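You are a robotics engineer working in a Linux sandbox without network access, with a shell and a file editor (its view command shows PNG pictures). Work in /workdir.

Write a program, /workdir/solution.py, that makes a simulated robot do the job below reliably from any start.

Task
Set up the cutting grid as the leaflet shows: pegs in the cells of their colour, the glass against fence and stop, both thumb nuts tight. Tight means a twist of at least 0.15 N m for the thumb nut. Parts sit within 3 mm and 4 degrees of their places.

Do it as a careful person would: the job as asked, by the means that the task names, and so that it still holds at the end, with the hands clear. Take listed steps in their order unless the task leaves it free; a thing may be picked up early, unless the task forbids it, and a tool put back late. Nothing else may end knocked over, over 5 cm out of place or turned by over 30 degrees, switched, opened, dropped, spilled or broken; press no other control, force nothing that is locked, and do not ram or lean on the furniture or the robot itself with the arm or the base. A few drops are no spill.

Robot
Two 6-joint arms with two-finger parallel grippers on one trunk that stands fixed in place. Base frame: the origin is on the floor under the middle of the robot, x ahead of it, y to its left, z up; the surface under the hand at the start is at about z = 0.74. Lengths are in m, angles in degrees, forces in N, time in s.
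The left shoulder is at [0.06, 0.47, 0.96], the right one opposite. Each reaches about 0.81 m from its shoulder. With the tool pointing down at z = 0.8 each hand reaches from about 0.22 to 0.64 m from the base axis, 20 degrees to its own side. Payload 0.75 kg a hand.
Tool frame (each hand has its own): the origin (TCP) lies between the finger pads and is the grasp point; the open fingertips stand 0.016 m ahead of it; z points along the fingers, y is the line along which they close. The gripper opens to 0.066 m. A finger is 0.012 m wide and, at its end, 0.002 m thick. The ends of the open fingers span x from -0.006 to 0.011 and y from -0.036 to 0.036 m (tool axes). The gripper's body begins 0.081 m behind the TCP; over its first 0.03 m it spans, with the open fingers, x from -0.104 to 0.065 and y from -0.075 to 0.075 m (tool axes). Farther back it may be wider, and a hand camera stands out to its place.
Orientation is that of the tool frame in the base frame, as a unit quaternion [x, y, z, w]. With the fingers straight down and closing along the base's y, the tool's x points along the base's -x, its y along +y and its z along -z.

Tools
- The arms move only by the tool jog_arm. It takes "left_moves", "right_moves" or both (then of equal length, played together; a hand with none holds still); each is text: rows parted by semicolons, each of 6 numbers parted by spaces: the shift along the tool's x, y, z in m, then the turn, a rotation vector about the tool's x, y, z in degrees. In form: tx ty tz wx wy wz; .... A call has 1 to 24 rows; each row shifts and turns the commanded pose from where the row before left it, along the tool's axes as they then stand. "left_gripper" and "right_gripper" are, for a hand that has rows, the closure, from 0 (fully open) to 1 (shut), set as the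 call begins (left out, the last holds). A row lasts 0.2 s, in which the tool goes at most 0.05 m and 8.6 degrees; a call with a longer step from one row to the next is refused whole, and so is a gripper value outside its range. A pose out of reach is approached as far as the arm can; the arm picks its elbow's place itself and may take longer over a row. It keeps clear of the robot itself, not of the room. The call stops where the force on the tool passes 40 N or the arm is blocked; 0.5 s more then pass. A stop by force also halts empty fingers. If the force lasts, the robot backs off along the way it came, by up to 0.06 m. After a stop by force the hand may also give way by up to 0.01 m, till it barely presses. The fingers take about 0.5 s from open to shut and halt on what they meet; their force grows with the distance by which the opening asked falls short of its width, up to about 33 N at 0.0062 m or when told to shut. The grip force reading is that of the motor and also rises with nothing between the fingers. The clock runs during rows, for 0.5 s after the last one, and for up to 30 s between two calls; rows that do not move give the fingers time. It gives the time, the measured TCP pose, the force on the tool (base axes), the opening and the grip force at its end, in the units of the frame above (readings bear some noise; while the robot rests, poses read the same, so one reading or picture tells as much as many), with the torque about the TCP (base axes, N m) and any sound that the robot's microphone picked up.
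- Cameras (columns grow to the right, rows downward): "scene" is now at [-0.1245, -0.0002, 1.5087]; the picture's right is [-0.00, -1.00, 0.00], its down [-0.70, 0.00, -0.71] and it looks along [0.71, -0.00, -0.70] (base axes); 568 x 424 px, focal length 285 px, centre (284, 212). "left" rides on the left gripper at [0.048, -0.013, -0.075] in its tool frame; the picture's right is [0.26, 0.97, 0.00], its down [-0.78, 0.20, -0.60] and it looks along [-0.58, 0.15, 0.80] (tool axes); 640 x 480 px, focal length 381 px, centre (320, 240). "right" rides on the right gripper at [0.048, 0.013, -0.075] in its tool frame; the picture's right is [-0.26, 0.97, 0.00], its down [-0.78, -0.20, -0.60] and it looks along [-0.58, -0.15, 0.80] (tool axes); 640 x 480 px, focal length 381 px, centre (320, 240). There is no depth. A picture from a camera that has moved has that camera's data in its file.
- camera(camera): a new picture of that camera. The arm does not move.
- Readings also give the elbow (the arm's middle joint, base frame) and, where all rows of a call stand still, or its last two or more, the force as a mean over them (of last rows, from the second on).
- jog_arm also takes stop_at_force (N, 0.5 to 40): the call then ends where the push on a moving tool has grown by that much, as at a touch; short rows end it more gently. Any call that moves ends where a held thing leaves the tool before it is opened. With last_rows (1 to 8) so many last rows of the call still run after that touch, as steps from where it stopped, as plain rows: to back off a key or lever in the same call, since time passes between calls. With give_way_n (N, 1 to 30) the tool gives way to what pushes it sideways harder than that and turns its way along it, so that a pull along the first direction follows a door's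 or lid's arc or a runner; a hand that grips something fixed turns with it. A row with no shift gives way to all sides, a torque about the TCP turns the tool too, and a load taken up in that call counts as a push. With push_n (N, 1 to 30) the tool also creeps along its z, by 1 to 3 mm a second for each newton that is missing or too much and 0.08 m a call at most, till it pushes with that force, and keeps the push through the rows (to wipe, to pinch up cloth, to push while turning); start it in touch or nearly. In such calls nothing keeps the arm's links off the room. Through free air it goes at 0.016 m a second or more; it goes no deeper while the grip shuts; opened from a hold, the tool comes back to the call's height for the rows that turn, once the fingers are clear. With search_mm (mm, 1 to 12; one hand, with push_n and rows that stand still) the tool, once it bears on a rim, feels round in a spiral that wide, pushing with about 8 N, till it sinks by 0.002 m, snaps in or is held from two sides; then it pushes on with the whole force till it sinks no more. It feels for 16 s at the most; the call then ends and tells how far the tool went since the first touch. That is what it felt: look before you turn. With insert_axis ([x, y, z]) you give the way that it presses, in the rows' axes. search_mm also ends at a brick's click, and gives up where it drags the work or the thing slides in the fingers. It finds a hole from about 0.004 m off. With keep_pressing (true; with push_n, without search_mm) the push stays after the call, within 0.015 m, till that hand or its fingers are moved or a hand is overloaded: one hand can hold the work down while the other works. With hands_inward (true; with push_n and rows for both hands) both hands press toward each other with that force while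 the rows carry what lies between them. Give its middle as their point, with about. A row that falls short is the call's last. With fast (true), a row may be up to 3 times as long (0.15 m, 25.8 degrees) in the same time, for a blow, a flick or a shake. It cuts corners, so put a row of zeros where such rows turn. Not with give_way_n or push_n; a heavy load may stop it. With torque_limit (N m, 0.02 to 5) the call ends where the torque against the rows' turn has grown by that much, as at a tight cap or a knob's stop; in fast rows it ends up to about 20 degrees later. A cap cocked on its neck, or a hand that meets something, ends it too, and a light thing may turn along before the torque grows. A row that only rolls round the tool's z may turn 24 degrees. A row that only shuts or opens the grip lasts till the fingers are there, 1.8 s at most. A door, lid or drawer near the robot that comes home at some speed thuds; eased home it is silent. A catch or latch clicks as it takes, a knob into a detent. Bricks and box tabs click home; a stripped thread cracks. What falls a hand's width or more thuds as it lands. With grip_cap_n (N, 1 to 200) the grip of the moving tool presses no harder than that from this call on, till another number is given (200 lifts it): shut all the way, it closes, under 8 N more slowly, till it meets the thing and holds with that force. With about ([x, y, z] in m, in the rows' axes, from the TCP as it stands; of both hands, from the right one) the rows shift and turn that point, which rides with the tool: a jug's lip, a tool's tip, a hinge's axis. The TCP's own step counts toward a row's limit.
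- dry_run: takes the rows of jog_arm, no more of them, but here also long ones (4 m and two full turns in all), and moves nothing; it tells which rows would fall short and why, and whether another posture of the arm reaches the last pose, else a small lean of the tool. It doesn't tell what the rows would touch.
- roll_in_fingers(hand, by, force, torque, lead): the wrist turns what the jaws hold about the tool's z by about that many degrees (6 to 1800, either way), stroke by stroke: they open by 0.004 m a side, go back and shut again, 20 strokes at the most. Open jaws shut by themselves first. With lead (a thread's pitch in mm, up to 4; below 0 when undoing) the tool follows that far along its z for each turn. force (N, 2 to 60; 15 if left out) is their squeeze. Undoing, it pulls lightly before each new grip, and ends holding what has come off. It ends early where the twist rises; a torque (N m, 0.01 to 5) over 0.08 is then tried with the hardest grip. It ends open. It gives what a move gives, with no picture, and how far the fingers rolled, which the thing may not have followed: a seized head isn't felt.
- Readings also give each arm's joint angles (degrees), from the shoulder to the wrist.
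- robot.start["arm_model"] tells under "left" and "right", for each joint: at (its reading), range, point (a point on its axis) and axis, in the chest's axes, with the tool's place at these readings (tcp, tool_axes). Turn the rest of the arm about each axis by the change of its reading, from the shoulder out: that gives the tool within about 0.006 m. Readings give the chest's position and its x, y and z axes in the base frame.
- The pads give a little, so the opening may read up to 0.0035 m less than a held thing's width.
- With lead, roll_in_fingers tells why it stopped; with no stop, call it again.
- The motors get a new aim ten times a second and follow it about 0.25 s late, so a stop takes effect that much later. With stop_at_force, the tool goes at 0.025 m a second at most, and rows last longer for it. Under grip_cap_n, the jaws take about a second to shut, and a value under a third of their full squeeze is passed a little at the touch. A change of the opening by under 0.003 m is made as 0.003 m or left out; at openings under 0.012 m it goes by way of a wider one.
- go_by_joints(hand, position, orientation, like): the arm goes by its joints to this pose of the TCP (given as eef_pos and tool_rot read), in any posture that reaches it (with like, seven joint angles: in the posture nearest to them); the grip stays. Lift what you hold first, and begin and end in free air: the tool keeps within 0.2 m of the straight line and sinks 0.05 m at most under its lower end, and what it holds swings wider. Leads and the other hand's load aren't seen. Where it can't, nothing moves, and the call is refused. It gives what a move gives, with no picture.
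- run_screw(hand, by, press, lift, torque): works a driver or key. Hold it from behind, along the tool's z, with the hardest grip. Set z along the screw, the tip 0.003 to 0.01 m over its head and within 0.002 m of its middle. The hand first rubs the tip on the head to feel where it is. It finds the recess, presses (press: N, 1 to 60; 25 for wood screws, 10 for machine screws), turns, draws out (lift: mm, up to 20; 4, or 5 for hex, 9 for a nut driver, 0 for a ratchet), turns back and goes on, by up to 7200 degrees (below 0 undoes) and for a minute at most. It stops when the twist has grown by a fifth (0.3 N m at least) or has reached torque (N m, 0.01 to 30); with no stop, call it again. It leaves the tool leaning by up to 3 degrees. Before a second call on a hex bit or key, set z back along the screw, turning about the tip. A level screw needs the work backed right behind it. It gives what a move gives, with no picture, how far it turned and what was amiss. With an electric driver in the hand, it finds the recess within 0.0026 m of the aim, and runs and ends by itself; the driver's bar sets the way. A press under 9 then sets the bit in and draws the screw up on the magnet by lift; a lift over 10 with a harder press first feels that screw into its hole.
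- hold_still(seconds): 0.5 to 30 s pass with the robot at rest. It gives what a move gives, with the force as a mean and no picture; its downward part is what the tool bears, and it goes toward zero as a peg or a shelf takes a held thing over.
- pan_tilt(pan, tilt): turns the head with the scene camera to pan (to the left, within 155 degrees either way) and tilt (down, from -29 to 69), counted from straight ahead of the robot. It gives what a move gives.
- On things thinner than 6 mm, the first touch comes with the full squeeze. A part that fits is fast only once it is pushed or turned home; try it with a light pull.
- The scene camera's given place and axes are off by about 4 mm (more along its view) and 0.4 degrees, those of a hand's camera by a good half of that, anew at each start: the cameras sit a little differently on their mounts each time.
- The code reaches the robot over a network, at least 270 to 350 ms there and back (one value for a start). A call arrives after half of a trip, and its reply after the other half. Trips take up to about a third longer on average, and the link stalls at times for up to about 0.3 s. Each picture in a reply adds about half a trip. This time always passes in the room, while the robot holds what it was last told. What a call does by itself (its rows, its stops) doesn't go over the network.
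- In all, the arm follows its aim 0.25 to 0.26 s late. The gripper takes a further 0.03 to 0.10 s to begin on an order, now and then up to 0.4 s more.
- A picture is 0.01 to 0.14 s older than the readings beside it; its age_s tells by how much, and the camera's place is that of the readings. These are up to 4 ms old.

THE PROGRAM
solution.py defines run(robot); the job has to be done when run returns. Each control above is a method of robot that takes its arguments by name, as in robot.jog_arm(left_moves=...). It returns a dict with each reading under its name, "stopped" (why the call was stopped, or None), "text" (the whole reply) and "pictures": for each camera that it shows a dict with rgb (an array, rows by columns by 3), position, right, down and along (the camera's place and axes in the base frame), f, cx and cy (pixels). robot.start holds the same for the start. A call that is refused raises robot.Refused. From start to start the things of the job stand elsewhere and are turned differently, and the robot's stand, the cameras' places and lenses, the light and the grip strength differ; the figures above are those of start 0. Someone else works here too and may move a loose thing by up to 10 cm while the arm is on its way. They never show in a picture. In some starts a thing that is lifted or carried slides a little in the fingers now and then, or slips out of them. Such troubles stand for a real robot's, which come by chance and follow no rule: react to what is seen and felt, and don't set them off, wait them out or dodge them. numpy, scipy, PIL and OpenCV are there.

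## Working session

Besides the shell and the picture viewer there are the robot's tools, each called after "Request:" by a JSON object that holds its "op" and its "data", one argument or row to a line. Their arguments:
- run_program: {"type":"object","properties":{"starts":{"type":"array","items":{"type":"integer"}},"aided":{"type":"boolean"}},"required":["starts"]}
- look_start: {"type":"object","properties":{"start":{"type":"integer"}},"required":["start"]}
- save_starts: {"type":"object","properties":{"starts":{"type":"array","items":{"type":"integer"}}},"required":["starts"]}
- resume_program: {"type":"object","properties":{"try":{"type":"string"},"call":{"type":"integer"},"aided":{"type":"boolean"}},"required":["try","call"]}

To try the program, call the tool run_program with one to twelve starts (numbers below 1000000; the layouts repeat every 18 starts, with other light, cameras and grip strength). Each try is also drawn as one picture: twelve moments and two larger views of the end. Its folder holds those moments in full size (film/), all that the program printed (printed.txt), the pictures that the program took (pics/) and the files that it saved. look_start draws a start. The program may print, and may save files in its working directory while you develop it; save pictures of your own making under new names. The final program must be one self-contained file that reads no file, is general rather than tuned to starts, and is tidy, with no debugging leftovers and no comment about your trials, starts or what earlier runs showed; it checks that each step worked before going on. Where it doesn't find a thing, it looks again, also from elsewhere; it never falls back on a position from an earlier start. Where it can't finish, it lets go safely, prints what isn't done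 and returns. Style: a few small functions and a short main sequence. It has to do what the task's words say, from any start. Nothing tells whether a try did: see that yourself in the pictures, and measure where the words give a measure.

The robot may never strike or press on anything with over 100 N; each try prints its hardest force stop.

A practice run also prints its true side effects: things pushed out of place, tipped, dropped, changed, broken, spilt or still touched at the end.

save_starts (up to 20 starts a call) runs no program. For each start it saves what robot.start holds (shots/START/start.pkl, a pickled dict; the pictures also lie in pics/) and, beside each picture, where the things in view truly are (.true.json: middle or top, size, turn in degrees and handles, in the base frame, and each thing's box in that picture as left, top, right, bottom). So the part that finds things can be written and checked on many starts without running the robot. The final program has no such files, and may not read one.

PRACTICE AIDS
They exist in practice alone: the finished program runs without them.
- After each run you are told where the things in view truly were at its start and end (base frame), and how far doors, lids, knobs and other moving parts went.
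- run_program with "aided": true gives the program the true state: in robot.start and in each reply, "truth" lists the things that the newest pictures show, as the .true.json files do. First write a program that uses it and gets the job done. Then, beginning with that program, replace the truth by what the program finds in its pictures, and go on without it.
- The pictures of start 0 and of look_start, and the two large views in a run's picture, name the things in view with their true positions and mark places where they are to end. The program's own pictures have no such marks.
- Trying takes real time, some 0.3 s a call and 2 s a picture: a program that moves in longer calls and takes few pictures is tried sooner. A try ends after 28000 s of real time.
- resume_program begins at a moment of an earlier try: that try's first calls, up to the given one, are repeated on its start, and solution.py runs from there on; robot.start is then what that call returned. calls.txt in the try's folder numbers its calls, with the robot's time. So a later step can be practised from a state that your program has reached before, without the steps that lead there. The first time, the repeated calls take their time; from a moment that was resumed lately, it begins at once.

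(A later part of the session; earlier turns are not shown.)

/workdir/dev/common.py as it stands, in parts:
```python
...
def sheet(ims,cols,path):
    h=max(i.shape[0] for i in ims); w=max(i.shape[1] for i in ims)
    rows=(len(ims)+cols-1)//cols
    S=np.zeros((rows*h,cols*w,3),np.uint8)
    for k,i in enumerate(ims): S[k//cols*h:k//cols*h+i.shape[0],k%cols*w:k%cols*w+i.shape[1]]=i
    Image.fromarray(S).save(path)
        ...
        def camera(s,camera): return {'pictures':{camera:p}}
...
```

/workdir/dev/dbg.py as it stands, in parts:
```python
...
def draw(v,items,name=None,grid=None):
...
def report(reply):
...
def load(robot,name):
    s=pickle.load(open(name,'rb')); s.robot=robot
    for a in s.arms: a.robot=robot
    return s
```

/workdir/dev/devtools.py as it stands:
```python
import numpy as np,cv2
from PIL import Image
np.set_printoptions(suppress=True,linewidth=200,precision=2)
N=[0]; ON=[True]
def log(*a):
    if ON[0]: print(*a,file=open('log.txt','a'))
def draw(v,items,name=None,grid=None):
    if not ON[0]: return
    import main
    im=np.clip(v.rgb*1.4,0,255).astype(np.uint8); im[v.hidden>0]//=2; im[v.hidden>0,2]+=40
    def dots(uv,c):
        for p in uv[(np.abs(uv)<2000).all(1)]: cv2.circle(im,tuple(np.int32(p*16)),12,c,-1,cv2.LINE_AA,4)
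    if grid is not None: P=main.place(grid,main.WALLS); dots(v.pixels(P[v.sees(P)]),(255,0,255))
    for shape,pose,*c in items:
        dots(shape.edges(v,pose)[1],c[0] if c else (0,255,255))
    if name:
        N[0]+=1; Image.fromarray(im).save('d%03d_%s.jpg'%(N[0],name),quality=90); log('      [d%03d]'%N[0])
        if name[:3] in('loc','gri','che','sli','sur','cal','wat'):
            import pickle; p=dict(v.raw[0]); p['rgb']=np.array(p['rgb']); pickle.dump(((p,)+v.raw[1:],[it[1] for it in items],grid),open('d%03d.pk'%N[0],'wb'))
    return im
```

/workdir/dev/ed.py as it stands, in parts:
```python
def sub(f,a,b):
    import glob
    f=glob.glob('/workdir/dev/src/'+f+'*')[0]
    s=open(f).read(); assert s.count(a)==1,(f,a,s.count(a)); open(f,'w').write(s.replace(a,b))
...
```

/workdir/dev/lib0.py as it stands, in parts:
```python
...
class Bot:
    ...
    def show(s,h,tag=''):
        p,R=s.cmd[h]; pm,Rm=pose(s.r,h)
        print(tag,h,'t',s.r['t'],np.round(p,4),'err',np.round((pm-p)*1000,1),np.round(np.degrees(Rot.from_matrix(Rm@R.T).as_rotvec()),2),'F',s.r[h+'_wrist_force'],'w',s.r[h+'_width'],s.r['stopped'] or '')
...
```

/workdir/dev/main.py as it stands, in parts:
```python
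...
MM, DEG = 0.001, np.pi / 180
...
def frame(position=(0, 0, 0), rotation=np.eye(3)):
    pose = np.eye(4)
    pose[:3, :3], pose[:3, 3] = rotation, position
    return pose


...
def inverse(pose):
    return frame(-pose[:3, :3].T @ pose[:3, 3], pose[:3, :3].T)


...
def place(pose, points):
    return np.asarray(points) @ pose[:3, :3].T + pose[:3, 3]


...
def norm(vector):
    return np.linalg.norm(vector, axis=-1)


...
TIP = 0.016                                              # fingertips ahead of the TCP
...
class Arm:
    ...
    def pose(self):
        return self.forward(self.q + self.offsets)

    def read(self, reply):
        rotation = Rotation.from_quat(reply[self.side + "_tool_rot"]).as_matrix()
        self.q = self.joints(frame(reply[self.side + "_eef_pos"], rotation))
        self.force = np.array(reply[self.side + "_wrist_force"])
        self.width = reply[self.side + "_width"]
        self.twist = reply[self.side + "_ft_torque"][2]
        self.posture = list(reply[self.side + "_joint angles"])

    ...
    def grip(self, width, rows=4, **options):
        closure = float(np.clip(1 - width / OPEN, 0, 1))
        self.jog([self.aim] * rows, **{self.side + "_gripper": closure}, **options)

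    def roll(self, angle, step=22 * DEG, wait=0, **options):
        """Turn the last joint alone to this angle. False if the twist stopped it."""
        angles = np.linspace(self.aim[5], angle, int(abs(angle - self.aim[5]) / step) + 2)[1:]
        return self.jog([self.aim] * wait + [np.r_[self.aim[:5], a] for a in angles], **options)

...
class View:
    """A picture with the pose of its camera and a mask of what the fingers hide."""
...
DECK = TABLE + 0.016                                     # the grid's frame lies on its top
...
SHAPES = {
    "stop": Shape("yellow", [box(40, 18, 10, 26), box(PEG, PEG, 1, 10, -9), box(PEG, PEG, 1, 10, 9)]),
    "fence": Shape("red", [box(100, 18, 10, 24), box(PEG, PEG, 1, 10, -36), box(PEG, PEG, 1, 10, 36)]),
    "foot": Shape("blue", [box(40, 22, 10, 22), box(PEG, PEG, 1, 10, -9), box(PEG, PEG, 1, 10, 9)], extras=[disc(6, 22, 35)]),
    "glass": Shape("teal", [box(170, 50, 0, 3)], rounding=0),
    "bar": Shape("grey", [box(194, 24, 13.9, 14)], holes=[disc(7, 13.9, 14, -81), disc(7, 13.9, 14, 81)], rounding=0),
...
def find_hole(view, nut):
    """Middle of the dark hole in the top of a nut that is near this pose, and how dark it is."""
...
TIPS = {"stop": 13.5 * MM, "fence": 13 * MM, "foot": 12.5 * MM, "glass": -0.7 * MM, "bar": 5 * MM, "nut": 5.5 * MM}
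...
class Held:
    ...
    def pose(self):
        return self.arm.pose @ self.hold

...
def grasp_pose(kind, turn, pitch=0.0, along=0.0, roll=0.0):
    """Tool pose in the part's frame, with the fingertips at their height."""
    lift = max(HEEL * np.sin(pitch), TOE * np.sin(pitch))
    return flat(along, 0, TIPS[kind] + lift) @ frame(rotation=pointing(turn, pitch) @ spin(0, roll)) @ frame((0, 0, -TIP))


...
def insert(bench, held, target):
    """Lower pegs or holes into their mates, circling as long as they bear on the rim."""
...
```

```bash
cd /workdir; for s in 37 38; do grep -B7 'TROUBLE' runs/046_start$s/log.txt | cut -c1-150; done
```

```text
   press -0.6 [ 0.6 -0.6  5.4]
  at grasp [-1.96  0.57 -0.08 -0.07  0.24 -0.1 ] [ 0.6 -0.6  5.4]
  gripped fence 0.017 [ 0.    2.21  0.   -0.08 -0.    0.32] row -2.6947838428156015
      [d008]
  in hand fence 0.017 -0.06
  in hand fence 0.0167 nan
      [d009]
TROUBLE the fence has slipped in the fingers
--
   grid fit 804 825 misfit 0.0 [ 0.1 -0.1  0.2 -0.  -0.  -0. ]
      [d012]
  locate fence 0.98 0.99 [ 1.12  0.18 -0.    0.    0.    0.19]
      [d013]
  grasp 0.6 along 0.014 pitch 0 [ -6.19  34.6  109.5   -0.    35.89  -0.38] [-55.87  57.5   62.37   0.03  60.14 -68.14] 0.11
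  locate fence 0.0 0.0 [ 36.47 -14.89  -0.    -0.     0.    -3.  ]
      [d014]
TROUBLE the fence is not where it was seen
--
   press -0.5 [ 0.3 -0.8  4.4]
  at grasp [ 0.64  0.6  -0.02  0.4  -0.34 -0.17] [ 0.3 -0.8  4.4]
  gripped fence 0.0167 [ 0.    1.32  0.   -0.41  0.    0.09] row -1.4979442832262153
      [d019]
  in hand fence 0.0167 -0.07
  in hand fence 0.0167 nan
      [d020]
TROUBLE the fence has slipped in the fingers
--
  at grasp [ 0.13  0.53 -1.78 -0.04 -0.12 -0.02] [-14.8  -8.8   4.2]
   press 0.3 [-11.1  -6.6   3.2]
   press 0.1 [2.8 1.7 2.2]
  at grasp [-0.04 -0.75  0.62  0.37  0.47 -0.02] [2.8 1.7 2.2]
  gripped bar 0.0235 [ 0.   -0.9   0.    0.19  0.   -0.16] row -1.1416579697780804
      [d067]
  in hand bar 0.0235 0.08
TROUBLE there is no room to put the bar down
--
   press -1.8 [ 1.6 -0.3  4.1]
  at grasp [-2.14  1.18 -1.32 -0.08  0.4   0.2 ] [ 1.6 -0.3  4.1]
  gripped foot 0.0207 [ 0.    1.2   0.    0.08  0.   -0.23] row -1.9238414619450537
      [d079]
  in hand foot 0.0207 -0.02
  in hand foot 0.0207 nan
      [d080]
TROUBLE the foot has slipped in the fingers
   press -0.0 [-2.3  2.4  3.5]
  at grasp [-0.8   0.2   0.49  0.12  0.32 -0.  ] [-2.3  2.4  3.5]
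  gripped fence 0.0168 [ 0.    0.82  0.   -0.27  0.   -0.13] row 1.3592111148780983
      [d017]
  in hand fence 0.0168 -0.2
  in hand fence 0.0168 nan
      [d018]
TROUBLE the fence has slipped in the fingers
--
   press 0.3 [-2.7  0.7  4.9]
  at grasp [-2.18  1.25  0.76 -0.09  0.35  0.  ] [-2.7  0.7  4.9]
  gripped fence 0.0168 [ 0.    0.65  0.    0.13  0.   -0.01] row 1.093854544991164
      [d024]
  in hand fence 0.0168 0.0
  in hand fence 0.0168 nan
      [d025]
TROUBLE the fence has slipped in the fingers
--
   press -0.5 [ 0.2 -0.4  4.2]
  at grasp [-1.62 -0.28  0.01 -0.13  0.16  0.04] [ 0.2 -0.4  4.2]
  gripped foot 0.0208 [ 0.   -0.42  0.    0.04  0.   -0.05] row -0.8093142911571191
      [d063]
  in hand foot 0.0208 -0.01
  in hand foot 0.0208 nan
      [d064]
TROUBLE the foot has slipped in the fingers
```

```bash
cd /workdir/dev; cat > show.py <<'EOF'
import sys,glob; sys.path.insert(0,'/workdir/dev')
from common import *
# show.py SCALE RUN[_start]:n,n,n ...
sc=float(sys.argv[1]); ims=[]
for arg in sys.argv[2:]:
    r,ns=arg.split(':'); r=r.split('_'); d=sorted(glob.glob('/workdir/runs/%s_start%s'%(r[0],r[1] if len(r)>1 else '*')))[-1]
    for a in ns.split(','):
        for f in sorted(glob.glob(d+'/d%03d_*.jpg'%int(a)) if a.isdigit() else glob.glob(d+'/'+a)):
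            im=cv2.resize(np.array(Image.open(f).convert('RGB')),(int(640*sc),int(480*sc)),interpolation=cv2.INTER_AREA); cv2.putText(im,d.split('start')[-1]+' '+f.split('/')[-1][:-4],(4,im.shape[0]-6),0,.5,(255,255,0)); ims.append(im)
sheet(ims,min(len(ims),max(1,int(1950/ims[0].shape[1]))),'/workdir/dev/v.png')
EOF
python show.py 0.6 046_36:42,43 046_37:8,9,19,20,79,80 046_38:17,18,24,25,63,64 046_37:14
```

```text
(no output)
```

View /workdir/dev/v.png

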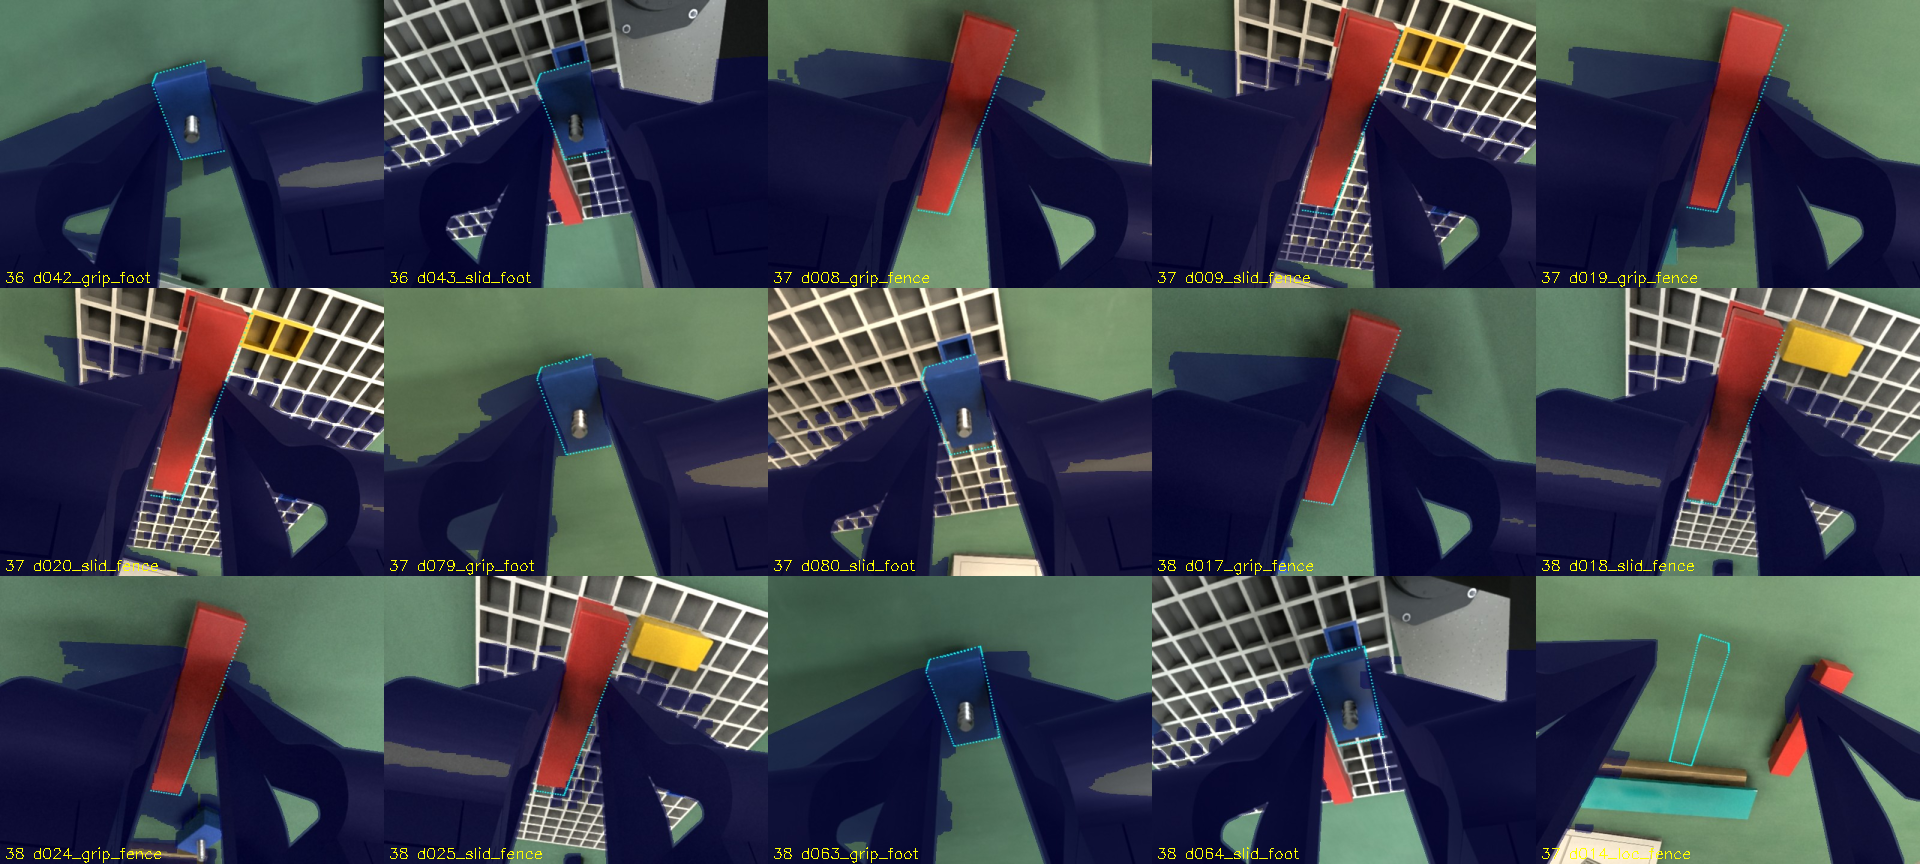

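```bash
cd /workdir; grep -n 'torque_limit' runs/046_start36/jog.txt | head -30 | cut -c1-20 | tr '\n' ' '; n=$(grep -n 'torque_limit' runs/046_start36/jog.txt | sed -n 1p | cut -d: -f1); sed -n "$((n-9)),$((n+40))p" runs/046_start36/jog.txt | cut -c1-230 | sed -e "s/None \[\]//; s/right_gripper/g/; s/  */ /g"
```

```text
318:right 24 aim [ 4 322:right 24 aim [ 4 326:right 24 aim [ 4 330:right 24 aim [ 4 334:right 24 aim [ 4 338:right 24 aim [ 4 342:right 24 aim [ 4 346:right 24 aim [ 4 right 4 aim [ 47.49 60.82 50.38 3.61 67.83 -59.36] lag [-0.03 -0.07 -0. 0.33 -0.41 -0.06] [423.5 -61.7 797.8] [-9.3 -9.6 9.6] 0.02 0.027 {} 
right 23 aim [ 47.49 60.82 50.38 3.61 67.83 -59.36] lag [ 0.02 -0.21 0.22 0.09 -0.53 0.24] [423.6 -61.3 797.5] [ 3.3 1.8 14.2] 0.0 0.027 {} 
right 10 aim [47.49 60.82 50.38 3.61 67.83 30.64] lag [-0.09 -0.19 0.19 -0.12 -0.54 0.52] [422.2 -60.2 797.6] [ -9.2 -10.2 10. ] 0.08 0.027 {} 
right 23 aim [47.49 60.82 50.38 3.61 67.83 30.64] lag [-0.16 -0.22 0.24 0.05 -0.51 -0.18] [422.3 -60. 797.5] [6.6 8. 7.7] 0.05 0.027 {} 
right 10 aim [ 47.49 60.82 50.38 3.61 67.83 120.64] lag [-0.13 -0.28 0.29 -0.08 -0.2 0.47] [422.9 -58.9 797.2] [ 7.8 9.2 11.8] 0.08 0.027 {} 
right 4 aim [ 47.49 60.51 50.38 3.6 68.08 120.66] lag [-0.12 -0.56 0.25 -0.09 0.07 0.34] [422.9 -59. 797.3] [1.3 3.2 9.2] 0.05 0.027 {} 
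right 3 aim [ 47.49 60.51 50.38 3.6 68.08 120.66] lag [-0.04 -0.63 0.11 -0.17 -0.08 0.29] [422.3 -60.5 796. ] [-5.9 -6.8 1.6] 0.04 0.0357 {'g': 0.4545454545454546} 
right 11 aim [ 47.49 60.51 50.38 3.6 68.08 -119.34] lag [-0.06 -0.79 -0.14 0.07 -0.05 -0.75] [421.7 -62.2 793.2] [ -9.9 -10. 0.2] -0.06 0.0357 {} 
right 4 aim [ 47.49 60.51 50.38 3.6 68.08 -119.34] lag [-0.07 -0.85 0.09 0.07 -0.23 -0.19] [421.9 -61.8 793.7] [-7.2 -9.2 0.3] -0.05 0.0258 {'g': 1.0} 
right 24 aim [ 47.49 60.51 50.38 3.6 68.08 120.66] lag [ 0.04 -1.02 0.27 -0.03 -0.07 0.33] [423.1 -61.5 793. ] [2.4 2.1 1.1] 0.04 0.0255 {'torque_limit': 0.13} 
right 3 aim [ 47.49 60.51 50.38 3.6 68.08 120.66] lag [ 0.01 -0.99 0.2 0.1 -0. -0.07] [423.2 -61.6 792.9] [-2.9 -3.8 1.1] -0.04 0.0365 {'g': 0.4545454545454546} 
right 11 aim [ 47.49 60.51 50.38 3.6 68.08 -119.34] lag [-0.01 -0.98 0.01 0.14 -0.11 -0.39] [422.2 -62.6 792.1] [-0.3 -1.6 1.9] -0.03 0.0365 {} 
right 4 aim [ 47.49 60.51 50.38 3.6 68.08 -119.34] lag [ 0.01 -1.04 0.12 0.04 -0.23 -0.11] [422.1 -62.5 792. ] [2. 1.7 3.9] 0.0 0.0258 {'g': 1.0} 
right 24 aim [ 47.49 60.51 50.38 3.6 68.08 120.66] lag [-0.04 -1.06 0.11 -0. -0.1 0.49] [421.9 -61.8 791.8] [2.6 2.5 4.1] 0.0 0.0255 {'torque_limit': 0.13} 
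right 3 aim [ 47.49 60.51 50.38 3.6 68.08 120.66] lag [-0.04 -1.09 0.19 0.03 -0.36 -0.03] [421.6 -62.3 791.9] [-7.9 -9.1 0.2] -0.03 0.0357 {'g': 0.4545454545454546} 
right 11 aim [ 47.49 60.51 50.38 3.6 68.08 -119.34] lag [-0.02 -1.18 0.35 0.12 -0.4 -0.86] [422.3 -62.3 791.8] [3.8 4.1 2.8] 0.0 0.0357 {} 
right 4 aim [ 47.49 60.51 50.38 3.6 68.08 -119.34] lag [ 0.01 -1.03 0.16 0.07 -0.14 -0.12] [422.6 -62.1 792.4] [-4.8 -4.3 2.5] 0.03 0.027 {'g': 1.0} 
right 24 aim [ 47.49 60.51 50.38 3.6 68.08 120.66] lag [ 0.03 -1.02 0.17 -0.09 -0.44 0.49] [421.7 -62.6 792.5] [-5.4 -4.5 1.4] 0.05 0.027 {'torque_limit': 0.13} 
right 3 aim [ 47.49 60.51 50.38 3.6 68.08 120.66] lag [ 0.03 -1.02 -0.07 -0.13 0.05 0.12] [421.8 -62.3 791.3] [4.8 5.1 1.4] 0.06 0.0357 {'g': 0.4545454545454546} 
right 11 aim [ 47.49 60.51 50.38 3.6 68.08 -119.34] lag [ 0.01 -1. 0.02 0.04 -0.17 -0.79] [422. -62.6 792. ] [-0.3 -0.6 2.6] 0.07 0.0357 {} 
right 4 aim [ 47.49 60.51 50.38 3.6 68.08 -119.34] lag [-0.02 -1.02 -0.14 0.16 0.22 -0.17] [422.4 -62.4 791. ] [7.9 8.7 6.9] 0.04 0.0258 {'g': 1.0} 
right 24 aim [ 47.49 60.51 50.38 3.6 68.08 120.66] lag [-0.05 -1.02 -0.08 0.12 0.06 0.52] [421.9 -62.3 791.3] [-2.8 -4.3 1.3] 0.0 0.0258 {'torque_limit': 0.13} 
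right 3 aim [ 47.49 60.51 50.38 3.6 68.08 120.66] lag [ 0. -1.02 -0.06 -0.13 0.03 0.18] [421.6 -62.1 791.4] [-2.8 -3.4 1.8] 0.05 0.0357 {'g': 0.4545454545454546} 
right 11 aim [ 47.49 60.51 50.38 3.6 68.08 -119.34] lag [ 0.01 -1.02 -0.11 0.11 -0.11 -0.7 ] [421.8 -63.2 791.1] [-8.2 -7.8 1.4] 0.0 0.0357 {} 
right 4 aim [ 47.49 60.51 50.38 3.6 68.08 -119.34] lag [-0.01 -1.04 -0.09 0.04 -0.03 0.01] [421.7 -62.7 791. ] [4.8 5.3 0.8] -0.01 0.0255 {'g': 1.0} 
right 24 aim [ 47.49 60.51 50.38 3.6 68.08 120.66] lag [ 0.06 -1.04 -0.11 -0. 0.09 0.83] [422.3 -62.8 790.9] [-5.3 -7. 1.1] 0.06 0.0255 {'torque_limit': 0.13} 
right 3 aim [ 47.49 60.51 50.38 3.6 68.08 120.66] lag [ 0.03 -1.12 0.06 -0.13 -0. 0.53] [422. -62.1 791. ] [-3.1 -3.7 0.5] 0.05 0.0365 {'g': 0.4545454545454546} 
right 11 aim [ 47.49 60.51 50.38 3.6 68.08 -119.34] lag [ 0.04 -1.12 0.05 0.01 -0.24 -0.63] [421.9 -63.1 791. ] [-6. -7. 0.9] -0.03 0.0365 {} 
right 4 aim [ 47.49 60.51 50.38 3.6 68.08 -119.34] lag [ 0.04 -1.11 0.02 0.04 -0.07 -0.07] [422.2 -62.8 790.9] [6.1 6. 0.6] 0.03 0.027 {'g': 1.0} 
right 24 aim [ 47.49 60.51 50.38 3.6 68.08 120.66] lag [ 0.01 -1.07 -0.06 0.12 0.09 0.75] [422.4 -62.7 790.9] [3. 3.3 0.6] 0.03 0.027 {'torque_limit': 0.13} 
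right 3 aim [ 47.49 60.51 50.38 3.6 68.08 120.66] lag [ 0. -1.08 -0.09 -0.01 0.12 0.46] [422. -62.4 790.7] [-4.7 -3.2 0.9] 0.05 0.0357 {'g': 0.4545454545454546} 
right 11 aim [ 47.49 60.51 50.38 3.6 68.08 -119.34] lag [ 0.04 -1.17 0.06 0.01 -0.22 -0.17] [421.9 -63.1 790.6] [-3. -3.9 1.3] -0.02 0.0357 {} 
right 4 aim [ 47.49 60.51 50.38 3.6 68.08 -119.34] lag [ 0.04 -1.18 0.07 0.01 -0.22 0.07] [421.9 -63.1 790.5] [1.4 0.8 1.8] 0.0 0.0262 {'g': 1.0} 
right 24 aim [ 47.49 60.51 50.38 3.6 68.08 120.66] lag [ 0.02 -1.16 0.16 0.01 -0.16 0.45] [422.2 -62.4 791.1] [2.8 3.2 0.5] 0.04 0.0262 {'torque_limit': 0.13} 
right 3 aim [ 47.49 60.51 50.38 3.6 68.08 120.66] lag [-0.03 -1.19 0.04 0.12 0.13 -0.2 ] [422.3 -62.1 790.2] [4.8 5.5 1. ] 0.02 0.0361 {'g': 0.4545454545454546} 
right 11 aim [ 47.49 60.51 50.38 3.6 68.08 -119.34] lag [ 0.18 -1.2 0.1 0.09 -0.31 -0.41] [422.9 -64.3 790.4] [-4.2 -4.3 0.7] 0.04 0.0361 {} 
right 4 aim [ 47.49 60.51 50.38 3.6 68.08 -119.34] lag [ 0.21 -1.26 0.24 0.09 -0.4 0.07] [423.3 -64.3 790.5] [ 1.3 -1.1 2.2] -0.01 0.0239 {'g': 1.0} 
right 24 aim [ 47.49 60.51 50.38 3.6 68.08 120.66] lag [-0.21 -1.14 -0.05 -0.13 0.13 0.71] [420.1 -60.7 790.3] [-7.2 -5.7 -0.3] 0.03 0.0239 {'torque_limit': 0.13} 
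right 3 aim [ 47.49 60.51 50.38 3.6 68.08 120.66] lag [-0.12 -1.17 -0.08 -0.13 0.19 0.64] [420.7 -61.3 789.9] [5.9 6.1 0.6] 0.04 0.0357 {'g': 0.4545454545454546} 
right 11 aim [ 47.49 60.51 50.38 3.6 68.08 -119.34] lag [-0.43 -1.24 0.09 -0.29 -0.35 -0.54] [417.4 -59.8 790.1] [-0.2 3.4 1.6] -0.11 0.0361 {} 
right 4 aim [ 47.49 60.51 50.38 3.6 68.08 -119.34] lag [-0.02 -1.15 -0.04 -0.29 -0.33 -0.01] [420.1 -62.8 790.3] [-4.4 -5. 1.6] -0.08 0.0 {'g': 1.0} 
right 6 aim [ 47.49 54.67 47.62 3.6 74.81 -119.34] lag [-0.01 -2.94 -0.83 -0.03 0.61 0.13] [421. -63.1 838.7] [-0.4 1.5 -5.4] -0.01 0.0 {} 
right 4 aim [ 47.49 54.67 47.62 3.6 74.81 -119.34] lag [ 0.01 -2.92 -0.34 -0.12 0.03 0.14] [421.2 -62.8 841.4] [-0.1 -0.7 -4.8] -0.01 0.0661 {'g': 0.0} 
right 27 aim [-24.18 -15.96 114.34 3.31 77.73 -22.72] lag [-6.29 -1.52 -1.77 0.25 1.68 1.7 ] [ 275. -537.2 996.8] [ 3. -0.1 -6.3] 0.02 0.0661 {} 
right 27 aim [-24.18 -15.96 114.34 3.31 77.73 -22.72] lag [-0.55 -1.46 -0.59 0.08 0.3 -0.04] [ 267.8 -558. 1003.1] [ 2.1 0.5 -7. ] -0.01 0.0661 {} 
right 20 aim [ 50.39 21.42 100.68 3.59 55.82 4.5 ] lag [ 0.18 0.19 -0.95 -0.01 0.1 -0.03] [ 290.5 -184. 881.7] [-4.9 -6.7 0.7] 0.06 0.0661 {} 
right 9 aim [33.21 46.19 60.51 3.35 71.59 3.46] lag [-0.3 -0.11 -1.08 -0.01 0.42 -0.02] [ 480.1 -183.1 877.5] [-13. -8.1 -0.5] 0.0 0.0661 {} 
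right 13 aim [ 28.36 56.9 51.11 9.15 50.39 -15.54] lag [-0.2 -0.39 -0.56 0.33 -0.32 -0.21] [ 583.4 -158. 837.6] [-7.5 -3.4 3.8] 0.07 0.0661 {} 
right 4 aim [ 28.28 59.21 52.91 9.7 46.65 -16.1 ] lag [-0.26 -0.54 0.41 0.53 -0.65 -0.58] [ 584.5 -157.5 810.3] [1.8 1. 4.5] 0.04 0.0661 {} 
right 4 aim [ 28.28 59.21 52.91 9.7 46.65 -16.1 ] lag [-0.19 -0.58 0.08 0.26 -0.41 -0.21] [ 583.6 -158.1 808.2] [-0.9 -0.1 4. ] 0.04 0.0448 {'g': 0.3174860130894862} 
```

```bash
cd /workdir; grep -n 'torque_limit' runs/046_start36/calls.txt | cut -c1-60 | head -20; grep -h -E 'stroke|started|twists|CHECK nut' runs/046_start3[78]/log.txt | cut -c1-100; cat > solution.py <<'EOF'
import sys; sys.path.insert(0,'/workdir/dev')
from dbg import *
def run(robot):
    r=robot.camera(camera='scene'); report(r); print(open('log.txt').read())
    robot.camera(camera='right')
EOF
```

```text
  started -0.8011458507207747 [1.9 2.1 7.7] 0.0269
  stroke True 240 [1.16 1.24 2.67] 0.0252 0.03
  stroke True 240 [1.35 1.24 1.46] 0.0262 0.05
  stroke True 240 [0.73 0.9  0.35] 0.0269 0.02
  stroke True 239 [-0.03  1.12  0.51] 0.0255 0.02
  stroke True 240 [-0.23  1.87  0.42] 0.0255 0.01
  stroke True 239 [-0.02  1.2  -0.87] 0.0269 0.04
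  stroke True 239 [-0.23  1.6  -0.67] 0.0255 0.05
  stroke True 239 [-0.27  1.86  0.4 ] 0.0252 0.05
  stroke False 84 [-0.39  0.03 -1.1 ] 0.0269 -0.17
  twists [0.12, 0.08, 0.19] 0.0252 1.8367691185761652
  twists [0.13, 0.09, 0.2] 0.0252 1.795849612667476
  twists [0.14, 0.18, 0.21] 0.0252 1.8879172465355738
  stroke False 16 [ 1.32 -0.24 -0.08] 0.0248 -0.19
  twists [0.23, 0.34, 0.32] 0.0252 2.6198184708889656
  twists [0.2, 0.31, 0.43] 0.0248 3.1025511570236244
  twists [0.18, 0.27, 0.37] 0.0248 2.927773314691046
  CHECK nut 0.97 [ 0.4 -0.  16. ]
  started -0.36124240986301626 [0.8 3.3 5.9] 0.0248
  stroke True 240 [ 0.21 -3.2   0.67] 0.0255 0.06
  stroke True 240 [ 0.62 -4.19  0.28] 0.0269 0.04
  stroke True 239 [ 0.57 -5.08 -0.05] 0.0258 0.06
  stroke True 240 [-0.8  -4.86 -1.57] 0.0252 0.0
  stroke True 239 [-0.38 -4.62 -1.67] 0.0269 0.04
  stroke True 240 [-0.37 -5.5  -2.06] 0.0258 -0.02
  stroke True 239 [-0.2  -5.46 -2.07] 0.0252 -0.02
  stroke True 239 [-0.27 -5.7  -2.46] 0.0269 0.03
  stroke False 102 [-0.1  -2.62 -2.54] 0.0262 0.01
  twists [0.32, 0.49, 0.37] 0.0269 2.0884145847843643
  twists [0.36, 0.45, 0.6] 0.0255 3.170693293556481
  twists [0.28, 0.54, 0.53] 0.0252 2.5099813074149138
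  CHECK nut 0.96 [ 0. -0. 16.]
  started -2.381319001855009 [-6.9 -8.4  5.7] 0.0268
  stroke True 240 [-1.19  0.13 -0.05] 0.0252 -0.01
  stroke True 239 [-1.31 -0.41 -1.37] 0.0256 0.05
  stroke True 239 [-1.3  -0.91 -2.37] 0.0268 0.02
  stroke True 239 [-1.37 -0.93 -2.37] 0.0256 0.05
  stroke True 239 [-1.11 -1.6  -3.38] 0.025 0.0
  stroke True 240 [-1.11 -1.81 -3.3 ] 0.0268 0.02
  stroke True 240 [-1.83 -2.14 -3.22] 0.0264 0.02
  stroke True 239 [-1.51 -1.91 -3.5 ] 0.0248 0.02
  stroke False 92 [-2.44 -3.2  -3.83] 0.0252 -0.14
  twists [0.25, 0.24, 0.31] 0.0248 2.055236587531638
  twists [0.11, 0.18, 0.33] 0.0248 1.9496255322627398
  twists [0.22, 0.19, 0.29] 0.025 1.9666076465366207
  CHECK nut 0.94 [-0.2  0.2 16. ]
  started -2.135342859602596 [-1.  -2.7  5.5] 0.0268
  stroke True 239 [-0.53  0.36  2.78] 0.0256 0.09
  stroke True 239 [-0.05 -0.22  2.04] 0.0252 0.03
  stroke True 239 [-0.22  0.01  1.36] 0.0268 0.1
  stroke True 240 [-0.64 -0.87  0.62] 0.0264 0.04
  stroke True 239 [-0.15 -1.21  0.01] 0.0248 0.05
  stroke True 239 [-0.27 -1.35 -0.71] 0.0266 0.1
  stroke True 239 [-0.25 -1.35 -1.21] 0.0266 0.06
  stroke True 240 [-0.16 -1.59 -1.33] 0.0248 0.03
  stroke False 94 [-0.43 -3.61 -1.25] 0.025 -0.18
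  twists [0.26, 0.27, 0.27] 0.0248 2.0152884725822933
  twists [0.06, 0.23, 0.32] 0.0248 2.3837065560035544
  twists [0.17, 0.07, 0.33] 0.025 2.394048318690859
  CHECK nut 1.19 [-0.2 -0.  16. ]
```

```bash
cd /workdir; head -3 runs/046_start36/calls.txt | cut -c1-200; dev/cn 046 36; awk 'NR>=425 && NR<=475' runs/046_start36/calls.txt | cut -c1-90
```

```text
1 1.4 s pan_tilt
2 7.0 s jog_arm
3 8.2 s jog_arm
50 126.3 s hold_still | SAVED ['stop', 'fence'] t 126.3
138 295.2 s hold_still | SAVED ['foot 1', 'foot 2'] t 295.2
281 592.8 s hold_still | SAVED ['glass'] t 592.8
329 679.3 s hold_still | SAVED ['bar'] t 679.3
405 845.4 s hold_still | SAVED ['nut 1', 'nut 2'] t 845.4
425 885.4 s jog_arm
426 887.2 s jog_arm
427 889.4 s jog_arm
428 889.7 s camera
429 892.2 s jog_arm
430 892.5 s camera
431 894.9 s jog_arm
432 898.1 s jog_arm
433 899.7 s jog_arm
434 900.0 s camera
435 902.4 s jog_arm
436 904.2 s jog_arm
437 904.6 s camera
438 906.6 s jog_arm
439 908.2 s jog_arm
440 908.5 s camera
441 910.6 s jog_arm
442 910.9 s camera
443 912.9 s jog_arm
444 913.2 s camera
445 915.3 s jog_arm
446 920.7 s jog_arm
447 923.5 s jog_arm
448 929.0 s jog_arm
449 931.8 s jog_arm
450 933.4 s jog_arm
451 935.0 s jog_arm
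452 938.0 s jog_arm
453 939.9 s jog_arm
454 949.9 s jog_arm
455 951.5 s jog_arm
456 954.6 s jog_arm
457 956.4 s jog_arm
458 962.0 s jog_arm
459 963.7 s jog_arm
460 966.7 s jog_arm
461 968.5 s jog_arm
462 974.1 s jog_arm
463 975.7 s jog_arm
464 978.8 s jog_arm
465 980.6 s jog_arm
466 987.8 s jog_arm
467 989.2 s jog_arm
468 992.2 s jog_arm
469 994.0 s jog_arm
470 1000.5 s jog_arm
471 1002.1 s jog_arm
472 1005.1 s jog_arm
473 1006.9 s jog_arm
474 1013.4 s jog_arm
475 1015.0 s jog_arm
```

Request:
{"op": "resume_program", "data": {
  "try": "046_start36",
  "call": 476,
  "aided": true
}}

```text
start 36: the program ran to its end; ended at 1019 s after 2 calls; force stops 0; side effects: none; picture: runs/047_start36/film.png
truly, at the start (base frame, m): waffle cutting grid middle [0.442, 0.059, 0.748], turned -89.0 degrees; squaring fence middle [0.465, 0.409, 0.752], turned 10.0 degrees; glass stop middle [0.401, 0.3, 0.753], turned 136.0 degrees; bar foot middle [0.291, 0.423, 0.757], turned 175.0 degrees; bar foot middle [0.347, -0.175, 0.757], turned -10.0 degrees; long teal glass strip middle [0.567, 0.329, 0.759], turned -92.0 degrees; guide bar middle [0.464, -0.308, 0.747], turned -58.0 degrees; thumb nut middle [0.53, -0.143, 0.748], turned -130.0 degrees; thumb nut middle [0.587, -0.15, 0.748], turned -90.0 degrees; strip rest middle [0.567, 0.329, 0.749], turned -92.0 degrees
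truly, at the end (base frame, m): waffle cutting grid middle [0.34, -0.062, 0.748], turned -89.0 degrees; squaring fence middle [0.294, 0.019, 0.758], turned -89.0 degrees; glass stop middle [0.338, 0.055, 0.759], turned 91.0 degrees; bar foot middle [0.422, -0.06, 0.763], turned 91.0 degrees; bar foot middle [0.26, -0.063, 0.763], turned 91.0 degrees; long teal glass strip middle [0.329, -0.039, 0.757], turned -89.0 degrees; guide bar middle [0.342, -0.061, 0.767], turned -89.0 degrees; thumb nut middle [0.422, -0.06, 0.783], turned 113.0 degrees; cutting grid leaflet middle [0.749, 0.125, 0.873], turned -81.0 degrees; strip rest middle [0.568, 0.329, 0.749], turned -92.0 degrees
TRUTH grid(340 -62 -89) fence[-82 -45 -10 0] stop[-117 0 -10 0] foot[-0 -80 -10 0] glass[-23 -11 0 0] bar[-1 2 4 0] nut[-1 82 19 22]
```

Request:
{"op": "resume_program", "data": {
  "try": "046_start36",
  "call": 480,
  "aided": true
}}

```text
start 36: the program ran to its end; ended at 1033 s after 2 calls; force stops 0; side effects: none; picture: runs/048_start36/film.png
truly, at the start (base frame, m): waffle cutting grid middle [0.442, 0.059, 0.748], turned -89.0 degrees; squaring fence middle [0.465, 0.409, 0.752], turned 10.0 degrees; glass stop middle [0.401, 0.3, 0.753], turned 136.0 degrees; bar foot middle [0.291, 0.423, 0.757], turned 175.0 degrees; bar foot middle [0.347, -0.175, 0.757], turned -10.0 degrees; long teal glass strip middle [0.567, 0.329, 0.759], turned -92.0 degrees; guide bar middle [0.464, -0.308, 0.747], turned -58.0 degrees; thumb nut middle [0.53, -0.143, 0.748], turned -130.0 degrees; thumb nut middle [0.587, -0.15, 0.748], turned -90.0 degrees; strip rest middle [0.567, 0.329, 0.749], turned -92.0 degrees
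truly, at the end (base frame, m): waffle cutting grid middle [0.335, -0.061, 0.748], turned -89.0 degrees; squaring fence middle [0.288, 0.019, 0.758], turned -89.0 degrees; glass stop middle [0.332, 0.056, 0.759], turned 91.0 degrees; bar foot middle [0.416, -0.059, 0.763], turned 91.0 degrees; bar foot middle [0.254, -0.064, 0.763], turned 91.0 degrees; long teal glass strip middle [0.323, -0.039, 0.757], turned -89.0 degrees; guide bar middle [0.334, -0.062, 0.767], turned -88.0 degrees; thumb nut middle [0.416, -0.059, 0.783], turned -126.0 degrees; cutting grid leaflet middle [0.749, 0.125, 0.873], turned -81.0 degrees; strip rest middle [0.568, 0.329, 0.749], turned -92.0 degrees
TRUTH grid(335 -61 -89) fence[-81 -46 -10 0] stop[-117 -1 -10 0] foot[-1 81 -10 0] foot[2 -81 -10 0] glass[-22 -12 0 0] bar[1 -1 4 1] nut[-1 81 19 -37]
```

```bash
cd /workdir; cat > solution.py <<'EOF'
import sys; sys.path.insert(0,'/workdir/dev')
from dbg import *
def run(robot):
    b=load(robot,'/workdir/runs/046_start36/nut.pkl'); arm=b.arms[1]; arm.read(robot.start)
    arm.aim=np.array([47.49,60.51,50.38,3.6,68.08,-119.34])*DEG
    def show(tag):
        r=robot.camera(camera='right'); v=View(r['pictures']['right'],arm.pose@arm.lens@arm.mount,arm.white,arm.pose,arm.width)
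        n=[t for t in r['truth'] if t['name']=='thumb nut']; n=min(n,key=lambda t:norm(np.array(t['centre'])-arm.pose[:3,3])) if n else None
        h,d=find_hole(v,frame((*arm.pose[:2,3],DECK+.019)))
        print(tag,'tool',(arm.pose[:3,3]/MM).round(1),'q6',round(arm.q[5]/DEG),'w',arm.width,'nut',n and (n['centre'],n['yaw']),'in tool',n and (place(inverse(arm.pose),n['centre'])/MM).round(1),'hole',(place(inverse(arm.pose),h)/MM).round(1),round(d,1))
        import devtools; devtools.draw(v,[],'x')
    show('open')
    for k in range(2):
        arm.grip(0); show('shut')
        for a in (-60,0,60,120.66):
            arm.roll(a*DEG,step=10.1*DEG,torque_limit=.13); show('roll')
        arm.grip(.036,rows=3); show('open')
        arm.roll(-119.34*DEG); show('back')
EOF
```

```text
(no output)
```

Request:
{"op": "resume_program", "data": {
  "try": "046_start36",
  "call": 476,
  "aided": true
}}

```text
start 36: the program ran to its end; ended at 1059 s after 29 calls; force stops 0; side effects: none; picture: runs/049_start36/film.png
truly, at the start (base frame, m): waffle cutting grid middle [0.442, 0.059, 0.748], turned -89.0 degrees; squaring fence middle [0.465, 0.409, 0.752], turned 10.0 degrees; glass stop middle [0.401, 0.3, 0.753], turned 136.0 degrees; bar foot middle [0.291, 0.423, 0.757], turned 175.0 degrees; bar foot middle [0.347, -0.175, 0.757], turned -10.0 degrees; long teal glass strip middle [0.567, 0.329, 0.759], turned -92.0 degrees; guide bar middle [0.464, -0.308, 0.747], turned -58.0 degrees; thumb nut middle [0.53, -0.143, 0.748], turned -130.0 degrees; thumb nut middle [0.587, -0.15, 0.748], turned -90.0 degrees; strip rest middle [0.567, 0.329, 0.749], turned -92.0 degrees
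truly, at the end (base frame, m): waffle cutting grid middle [0.341, -0.062, 0.748], turned -89.0 degrees; squaring fence middle [0.294, 0.019, 0.758], turned -89.0 degrees; glass stop middle [0.338, 0.055, 0.759], turned 91.0 degrees; bar foot middle [0.421, -0.06, 0.763], turned 91.0 degrees; bar foot middle [0.259, -0.063, 0.763], turned 91.0 degrees; long teal glass strip middle [0.329, -0.039, 0.757], turned -89.0 degrees; guide bar middle [0.34, -0.063, 0.767], turned -89.0 degrees; thumb nut middle [0.421, -0.06, 0.782], turned 32.0 degrees; cutting grid leaflet middle [0.749, 0.125, 0.873], turned -81.0 degrees; strip rest middle [0.568, 0.329, 0.749], turned -92.0 degrees
open tool [421.7 -63.1 790.7] q6 -119 w 0.0357 nut ([0.422, -0.06, 0.783], 113.0) in tool [-0.2 -3.3  7.7] hole [-0.2 -0.1 -0.3] 1.0
shut tool [421.7 -63.  790.6] q6 -119 w 0.0262 nut ([0.422, -0.06, 0.783], 113.0) in tool [-0.2 -3.1  7.6] hole [-0.2  0.  -0.4] 1.0
roll tool [421.4 -63.  790.5] q6 -60 w 0.0262 nut ([0.421, -0.06, 0.783], 54.0) in tool [-3.  -0.8  7.5] hole [ 0.   0.  -0.5] 0.7
roll tool [421.4 -62.6 790.6] q6 0 w 0.0262 nut ([0.421, -0.06, 0.783], -6.0) in tool [-1.9  1.9  7.6] hole [ 0.   0.  -0.4] 0.7
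roll tool [421.8 -62.1 790.7] q6 60 w 0.0262 nut ([0.422, -0.059, 0.784], -66.0) in tool [0.3 3.2 6.7] hole [ 0.  -0.  -0.3] 0.6
roll tool [422.3 -62.3 790.6] q6 120 w 0.0262 nut ([0.422, -0.06, 0.784], -127.0) in tool [2.3 0.6 6.6] hole [-0.  -0.  -0.4] 0.7
open tool [421.9 -61.9 790.6] q6 120 w 0.0361 nut ([0.422, -0.06, 0.783], -126.0) in tool [1.8 0.8 7.6] hole [-0.8 -0.7 -0.4] 0.7
back tool [422.9 -64.2 790.2] q6 -119 w 0.0361 nut ([0.421, -0.06, 0.783], -126.0) in tool [-2.7 -3.8  7.1] hole [-1.6 -0.7 -0.8] 1.0
shut tool [422.8 -64.  790.4] q6 -119 w 0.0251 nut ([0.421, -0.061, 0.783], -126.0) in tool [-2.3 -2.7  7.3] hole [-1.7 -0.  -0.6] 1.0
roll tool [422.  -64.  790.3] q6 -61 w 0.0251 nut ([0.421, -0.06, 0.783], 175.0) in tool [-4.2 -0.6  7.3] hole [-1.4 -0.1 -0.7] 0.8
roll tool [420.8 -63.5 790. ] q6 0 w 0.0251 nut ([0.422, -0.059, 0.783], 115.0) in tool [-4.4  2.   6.9] hole [-1.1 -0.1 -1. ] 0.7
roll tool [420.6 -61.7 791. ] q6 59 w 0.0251 nut ([0.422, -0.059, 0.783], 55.0) in tool [-1.   3.1  7.9] hole [-1.7 -0.3 -0. ] 0.6
roll tool [420.  -61.1 790.8] q6 82 w 0.0251 nut ([0.421, -0.059, 0.783], 33.0) in tool [0.2 2.5 7.8] hole [-1.9 -0.4 -0.2] 0.6
open tool [420.1 -60.9 791.1] q6 81 w 0.0357 nut ([0.421, -0.06, 0.782], 32.0) in tool [-0.4  1.5  9.1] hole [-1.8 -1.2  0.1] 0.7
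back tool [420.7 -61.2 790.2] q6 -119 w 0.0357 nut ([0.421, -0.06, 0.782], 32.0) in tool [ 0.1 -1.4  8.2] hole [ 1.8  1.9 -0.8] 0.8
```

```bash
cd /workdir/dev; python -c "
from main import *
print(TIP,TIPS,grasp_pose('nut',0), SHAPES['nut'].size)"; grep -n "TIP\b" src/b_arm.py | head -3; grep -m3 -A3 'gripped nut' ../runs/046_start37/log.txt; grep -B14 -m1 'torque_limit' ../runs/046_start36/jog.txt | cut -c1-150 | head -3; grep -n ' 7[456][0-9]\.[0-9 ]\]' ../runs/046_start36/jog.txt | tail -22 | head -8 | cut -c1-170
```

```text
0.016 {'stop': 0.0135, 'fence': 0.013000000000000001, 'foot': 0.0125, 'glass': -0.0007, 'bar': 0.005, 'nut': 0.0055} [[-1.    0.    0.   -0.  ]
 [ 0.    1.    0.    0.  ]
 [-0.    0.   -1.    0.02]
 [ 0.    0.    0.    1.  ]] [0.03 0.03 0.01]
3:TIP = 0.016                                              # fingertips ahead of the TCP
123:        tips = [self.forward(self.q + 1e-4 * row) @ frame((0, 0, TIP)) for row in np.eye(7, 6)]
139:        miss = gap(pose @ frame((0, 0, TIP)), self.pose @ frame((0, 0, TIP)))
  gripped nut 0.0269 [0.   0.02 0.   0.   0.   0.  ] row 0.8551150474505462
      [d072]
  hole [-0.12  0.25  3.3 ] 0.84
   press 5.4 [ 0.2 -1.   4.2]
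--
  gripped nut 0.0269 [ 0.   -0.28  0.    0.    0.    0.  ] row -1.1554895736608888
      [d127]
  hole [0.43 0.42 3.52] 0.75
  hole [0.42 0.51 3.52] 1.15
--
  gripped nut 0.0289 [ 0.   -2.02  0.    0.    0.    0.  ] row -2.8241096479048275
      [d138]
  hole [ 0.47 -1.81  5.97] 1.1
   press 7.3 [-6.  -2.5  3.2]
right 5 aim [ 47.49  59.82  50.38   2.94  68.62 -58.98] lag [-0.15 -0.52  0.28 -0.09 -0.31  0.23] [423.7 -61.  804.4] [1.2 3.1 5.2] 0.04 0.027 {} None
right 4 aim [ 47.49  60.21  50.38   3.07  68.47 -58.97] lag [-0.13 -0.27 -0.13  0.03  0.1   0.2 ] [423.4 -61.6 801. ] [1.8 3.  3.6] 0.07 0.027 {} None
right 4 aim [ 47.49  60.21  50.38   3.32  68.37 -59.1 ] lag [-0.1  -0.47 -0.29  0.18  0.12  0.15] [422.6 -62.3 798.3] [-5.5 -4.7  2.7] 0.05 0.027 {} N
360:right 5 aim [ 27.9   63.07  52.97  11.64  42.93 -21.04] lag [-0.28 -0.47 -0.64  0.61 -0.3  -0.59] [ 581.5 -159.5  768.7] [-13.1  -6.3   4.5] 0.09 0.0448 {} None []
361:right 4 aim [ 27.9   63.35  52.97  11.93  42.25 -21.25] lag [-0.1  -0.3  -0.55 -0.26  0.04  0.38] [ 584.5 -157.2  769.5] [-3.2 -0.3  4.7] 0.1 0.0448 {} None []
362:right 5 aim [ 27.9   63.66  52.97  12.01  41.93 -21.35] lag [-0.15 -0.26 -0.57 -0.03 -0.07  0.07] [ 584.1 -157.3  766.6] [-4.2 -2.3  4.3] 0.09 0.0448 {} None []
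363:right 4 aim [ 27.9   63.85  52.97  12.05  41.75 -21.41] lag [-0.13 -0.44 -0.45  0.01 -0.12 -0.2 ] [ 584.1 -157.6  763.6] [-3.3 -2.3  3.4] 0.06 0.0448 {} None []
364:right 6 aim [ 27.9   63.85  52.97  12.05  41.75 -21.41] lag [-0.11 -0.46 -0.54 -0.07  0.06  0.12] [ 584.2 -157.7  763.1] [-6.5 -3.6  5. ] 0.04 0.027 {'right_gripper':
365:right 4 aim [ 27.9   63.85  52.97  12.05  41.75 -21.41] lag [-0.07 -0.5  -0.46 -0.1  -0.12  0.26] [ 584.1 -158.   763. ] [-5.4 -2.5  4. ] 0.03 0.0357 {'right_gripper'
366:right 5 aim [27.9  63.85 52.97 12.05 41.75 68.59] lag [-0.08 -0.5  -0.58 -0.13  0.13  0.99] [ 584.2 -157.9  762.6] [-9.5 -3.3  3.2] -0.01 0.0357 {} None []
367:right 6 aim [27.9  63.85 52.97 12.05 41.75 68.59] lag [-0.05 -0.59 -0.43 -0.15 -0.    0.13] [ 584.4 -158.1  762.3] [-3.  -2.9  4.5] 0.05 0.0289 {'right_gripper': 1.0}
```

```bash
cd /workdir; for s in 36 37 38; do ls -l --time-style=full-iso runs/046_start$s/{d001*.jpg,log.txt,printed.txt,film.png} | awk '{print $7,$9}'; done; nproc; grep -c camera runs/046_start3*/calls.txt
```

```text
07:49:37.225174933 runs/046_start36/d001_survey.jpg
00:00:00.000000000 runs/046_start36/film.png
08:13:18.499491059 runs/046_start36/log.txt
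08:13:18.499491059 runs/046_start36/printed.txt
07:48:28.471347269 runs/046_start37/d001_cal.jpg
00:00:00.000000000 runs/046_start37/film.png
08:28:34.637069962 runs/046_start37/log.txt
08:28:34.705069959 runs/046_start37/printed.txt
07:49:34.189918981 runs/046_start38/d001_survey.jpg
00:00:00.000000000 runs/046_start38/film.png
08:21:54.189087946 runs/046_start38/log.txt
08:21:54.265087942 runs/046_start38/printed.txt
2
runs/046_start36/calls.txt:139
runs/046_start37/calls.txt:176
runs/046_start38/calls.txt:161
```

```bash
cd /workdir; ls -l --time-style=full-iso runs/044_start22/{d001*.jpg,log.txt} runs/041_start*/printed.txt runs/041_start18/survey.pkl runs/04[789]_start36/printed.txt | awk '{print $7,$9}'; tail -1 runs/044_start22/calls.txt; tail -1 runs/041_start18/calls.txt; ps aux --sort=-%cpu | head -5 | cut -c1-150; awk '{print $2}' runs/046_start38/calls.txt | tail -1; for f in runs/046_start38/d0[0-9]0*.jpg; do ls -l --time-style=full-iso $f | awk '{print substr($7,1,8),$9}'; done
```

```text
06:17:47.474415597 runs/041_start18/printed.txt
06:17:59.349612057 runs/041_start18/survey.pkl
06:18:28.183175993 runs/041_start19/printed.txt
06:18:08.369569554 runs/041_start20/printed.txt
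06:17:49.305135466 runs/041_start21/printed.txt
06:18:09.197569517 runs/041_start22/printed.txt
06:17:50.046332455 runs/041_start23/printed.txt
06:18:29.609206848 runs/041_start24/printed.txt
06:18:09.028981506 runs/041_start25/printed.txt
06:18:28.041568670 runs/041_start26/printed.txt
06:18:11.853743312 runs/041_start27/printed.txt
06:18:26.335678401 runs/041_start28/printed.txt
06:17:47.686999889 runs/041_start29/printed.txt
06:33:30.486993426 runs/044_start22/d001_survey.jpg
07:07:27.905288521 runs/044_start22/log.txt
08:56:35.793150418 runs/047_start36/printed.txt
08:58:26.730633458 runs/048_start36/printed.txt
09:02:19.460979029 runs/049_start36/printed.txt
767 1682.6 s camera
6 16.2 s camera
USER       PID %CPU %MEM    VSZ   RSS TTY      STAT START   TIME COMMAND
root         1  0.3  0.3  66152 13368 ?        S<Ll 02:41   1:17 /process_api --firecracker-init --addr 0.0.0.0:2024 --max-ws-buffer-size 32768 --bloc
root      6821  0.2  0.0      0     0 ?        I    08:56   0:01 [kdamond.0]
root      6530  0.0  0.0      0     0 ?        I    07:49   0:00 [kworker/0:2-virtio_vsock]
1674.1
07:50:26 runs/046_start38/d010_watch_stop.jpg
07:52:12 runs/046_start38/d020_survey.jpg
07:53:32 runs/046_start38/d030_loc_fence.jpg
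07:55:05 runs/046_start38/d040_loc_foot.jpg
07:57:21 runs/046_start38/d050_watch_foot.jpg
07:59:19 runs/046_start38/d060_grid.jpg
08:00:47 runs/046_start38/d070_grip_foot.jpg
08:01:52 runs/046_start38/d080_loc_glass.jpg
08:03:10 runs/046_start38/d090_watch_glass.jpg
```

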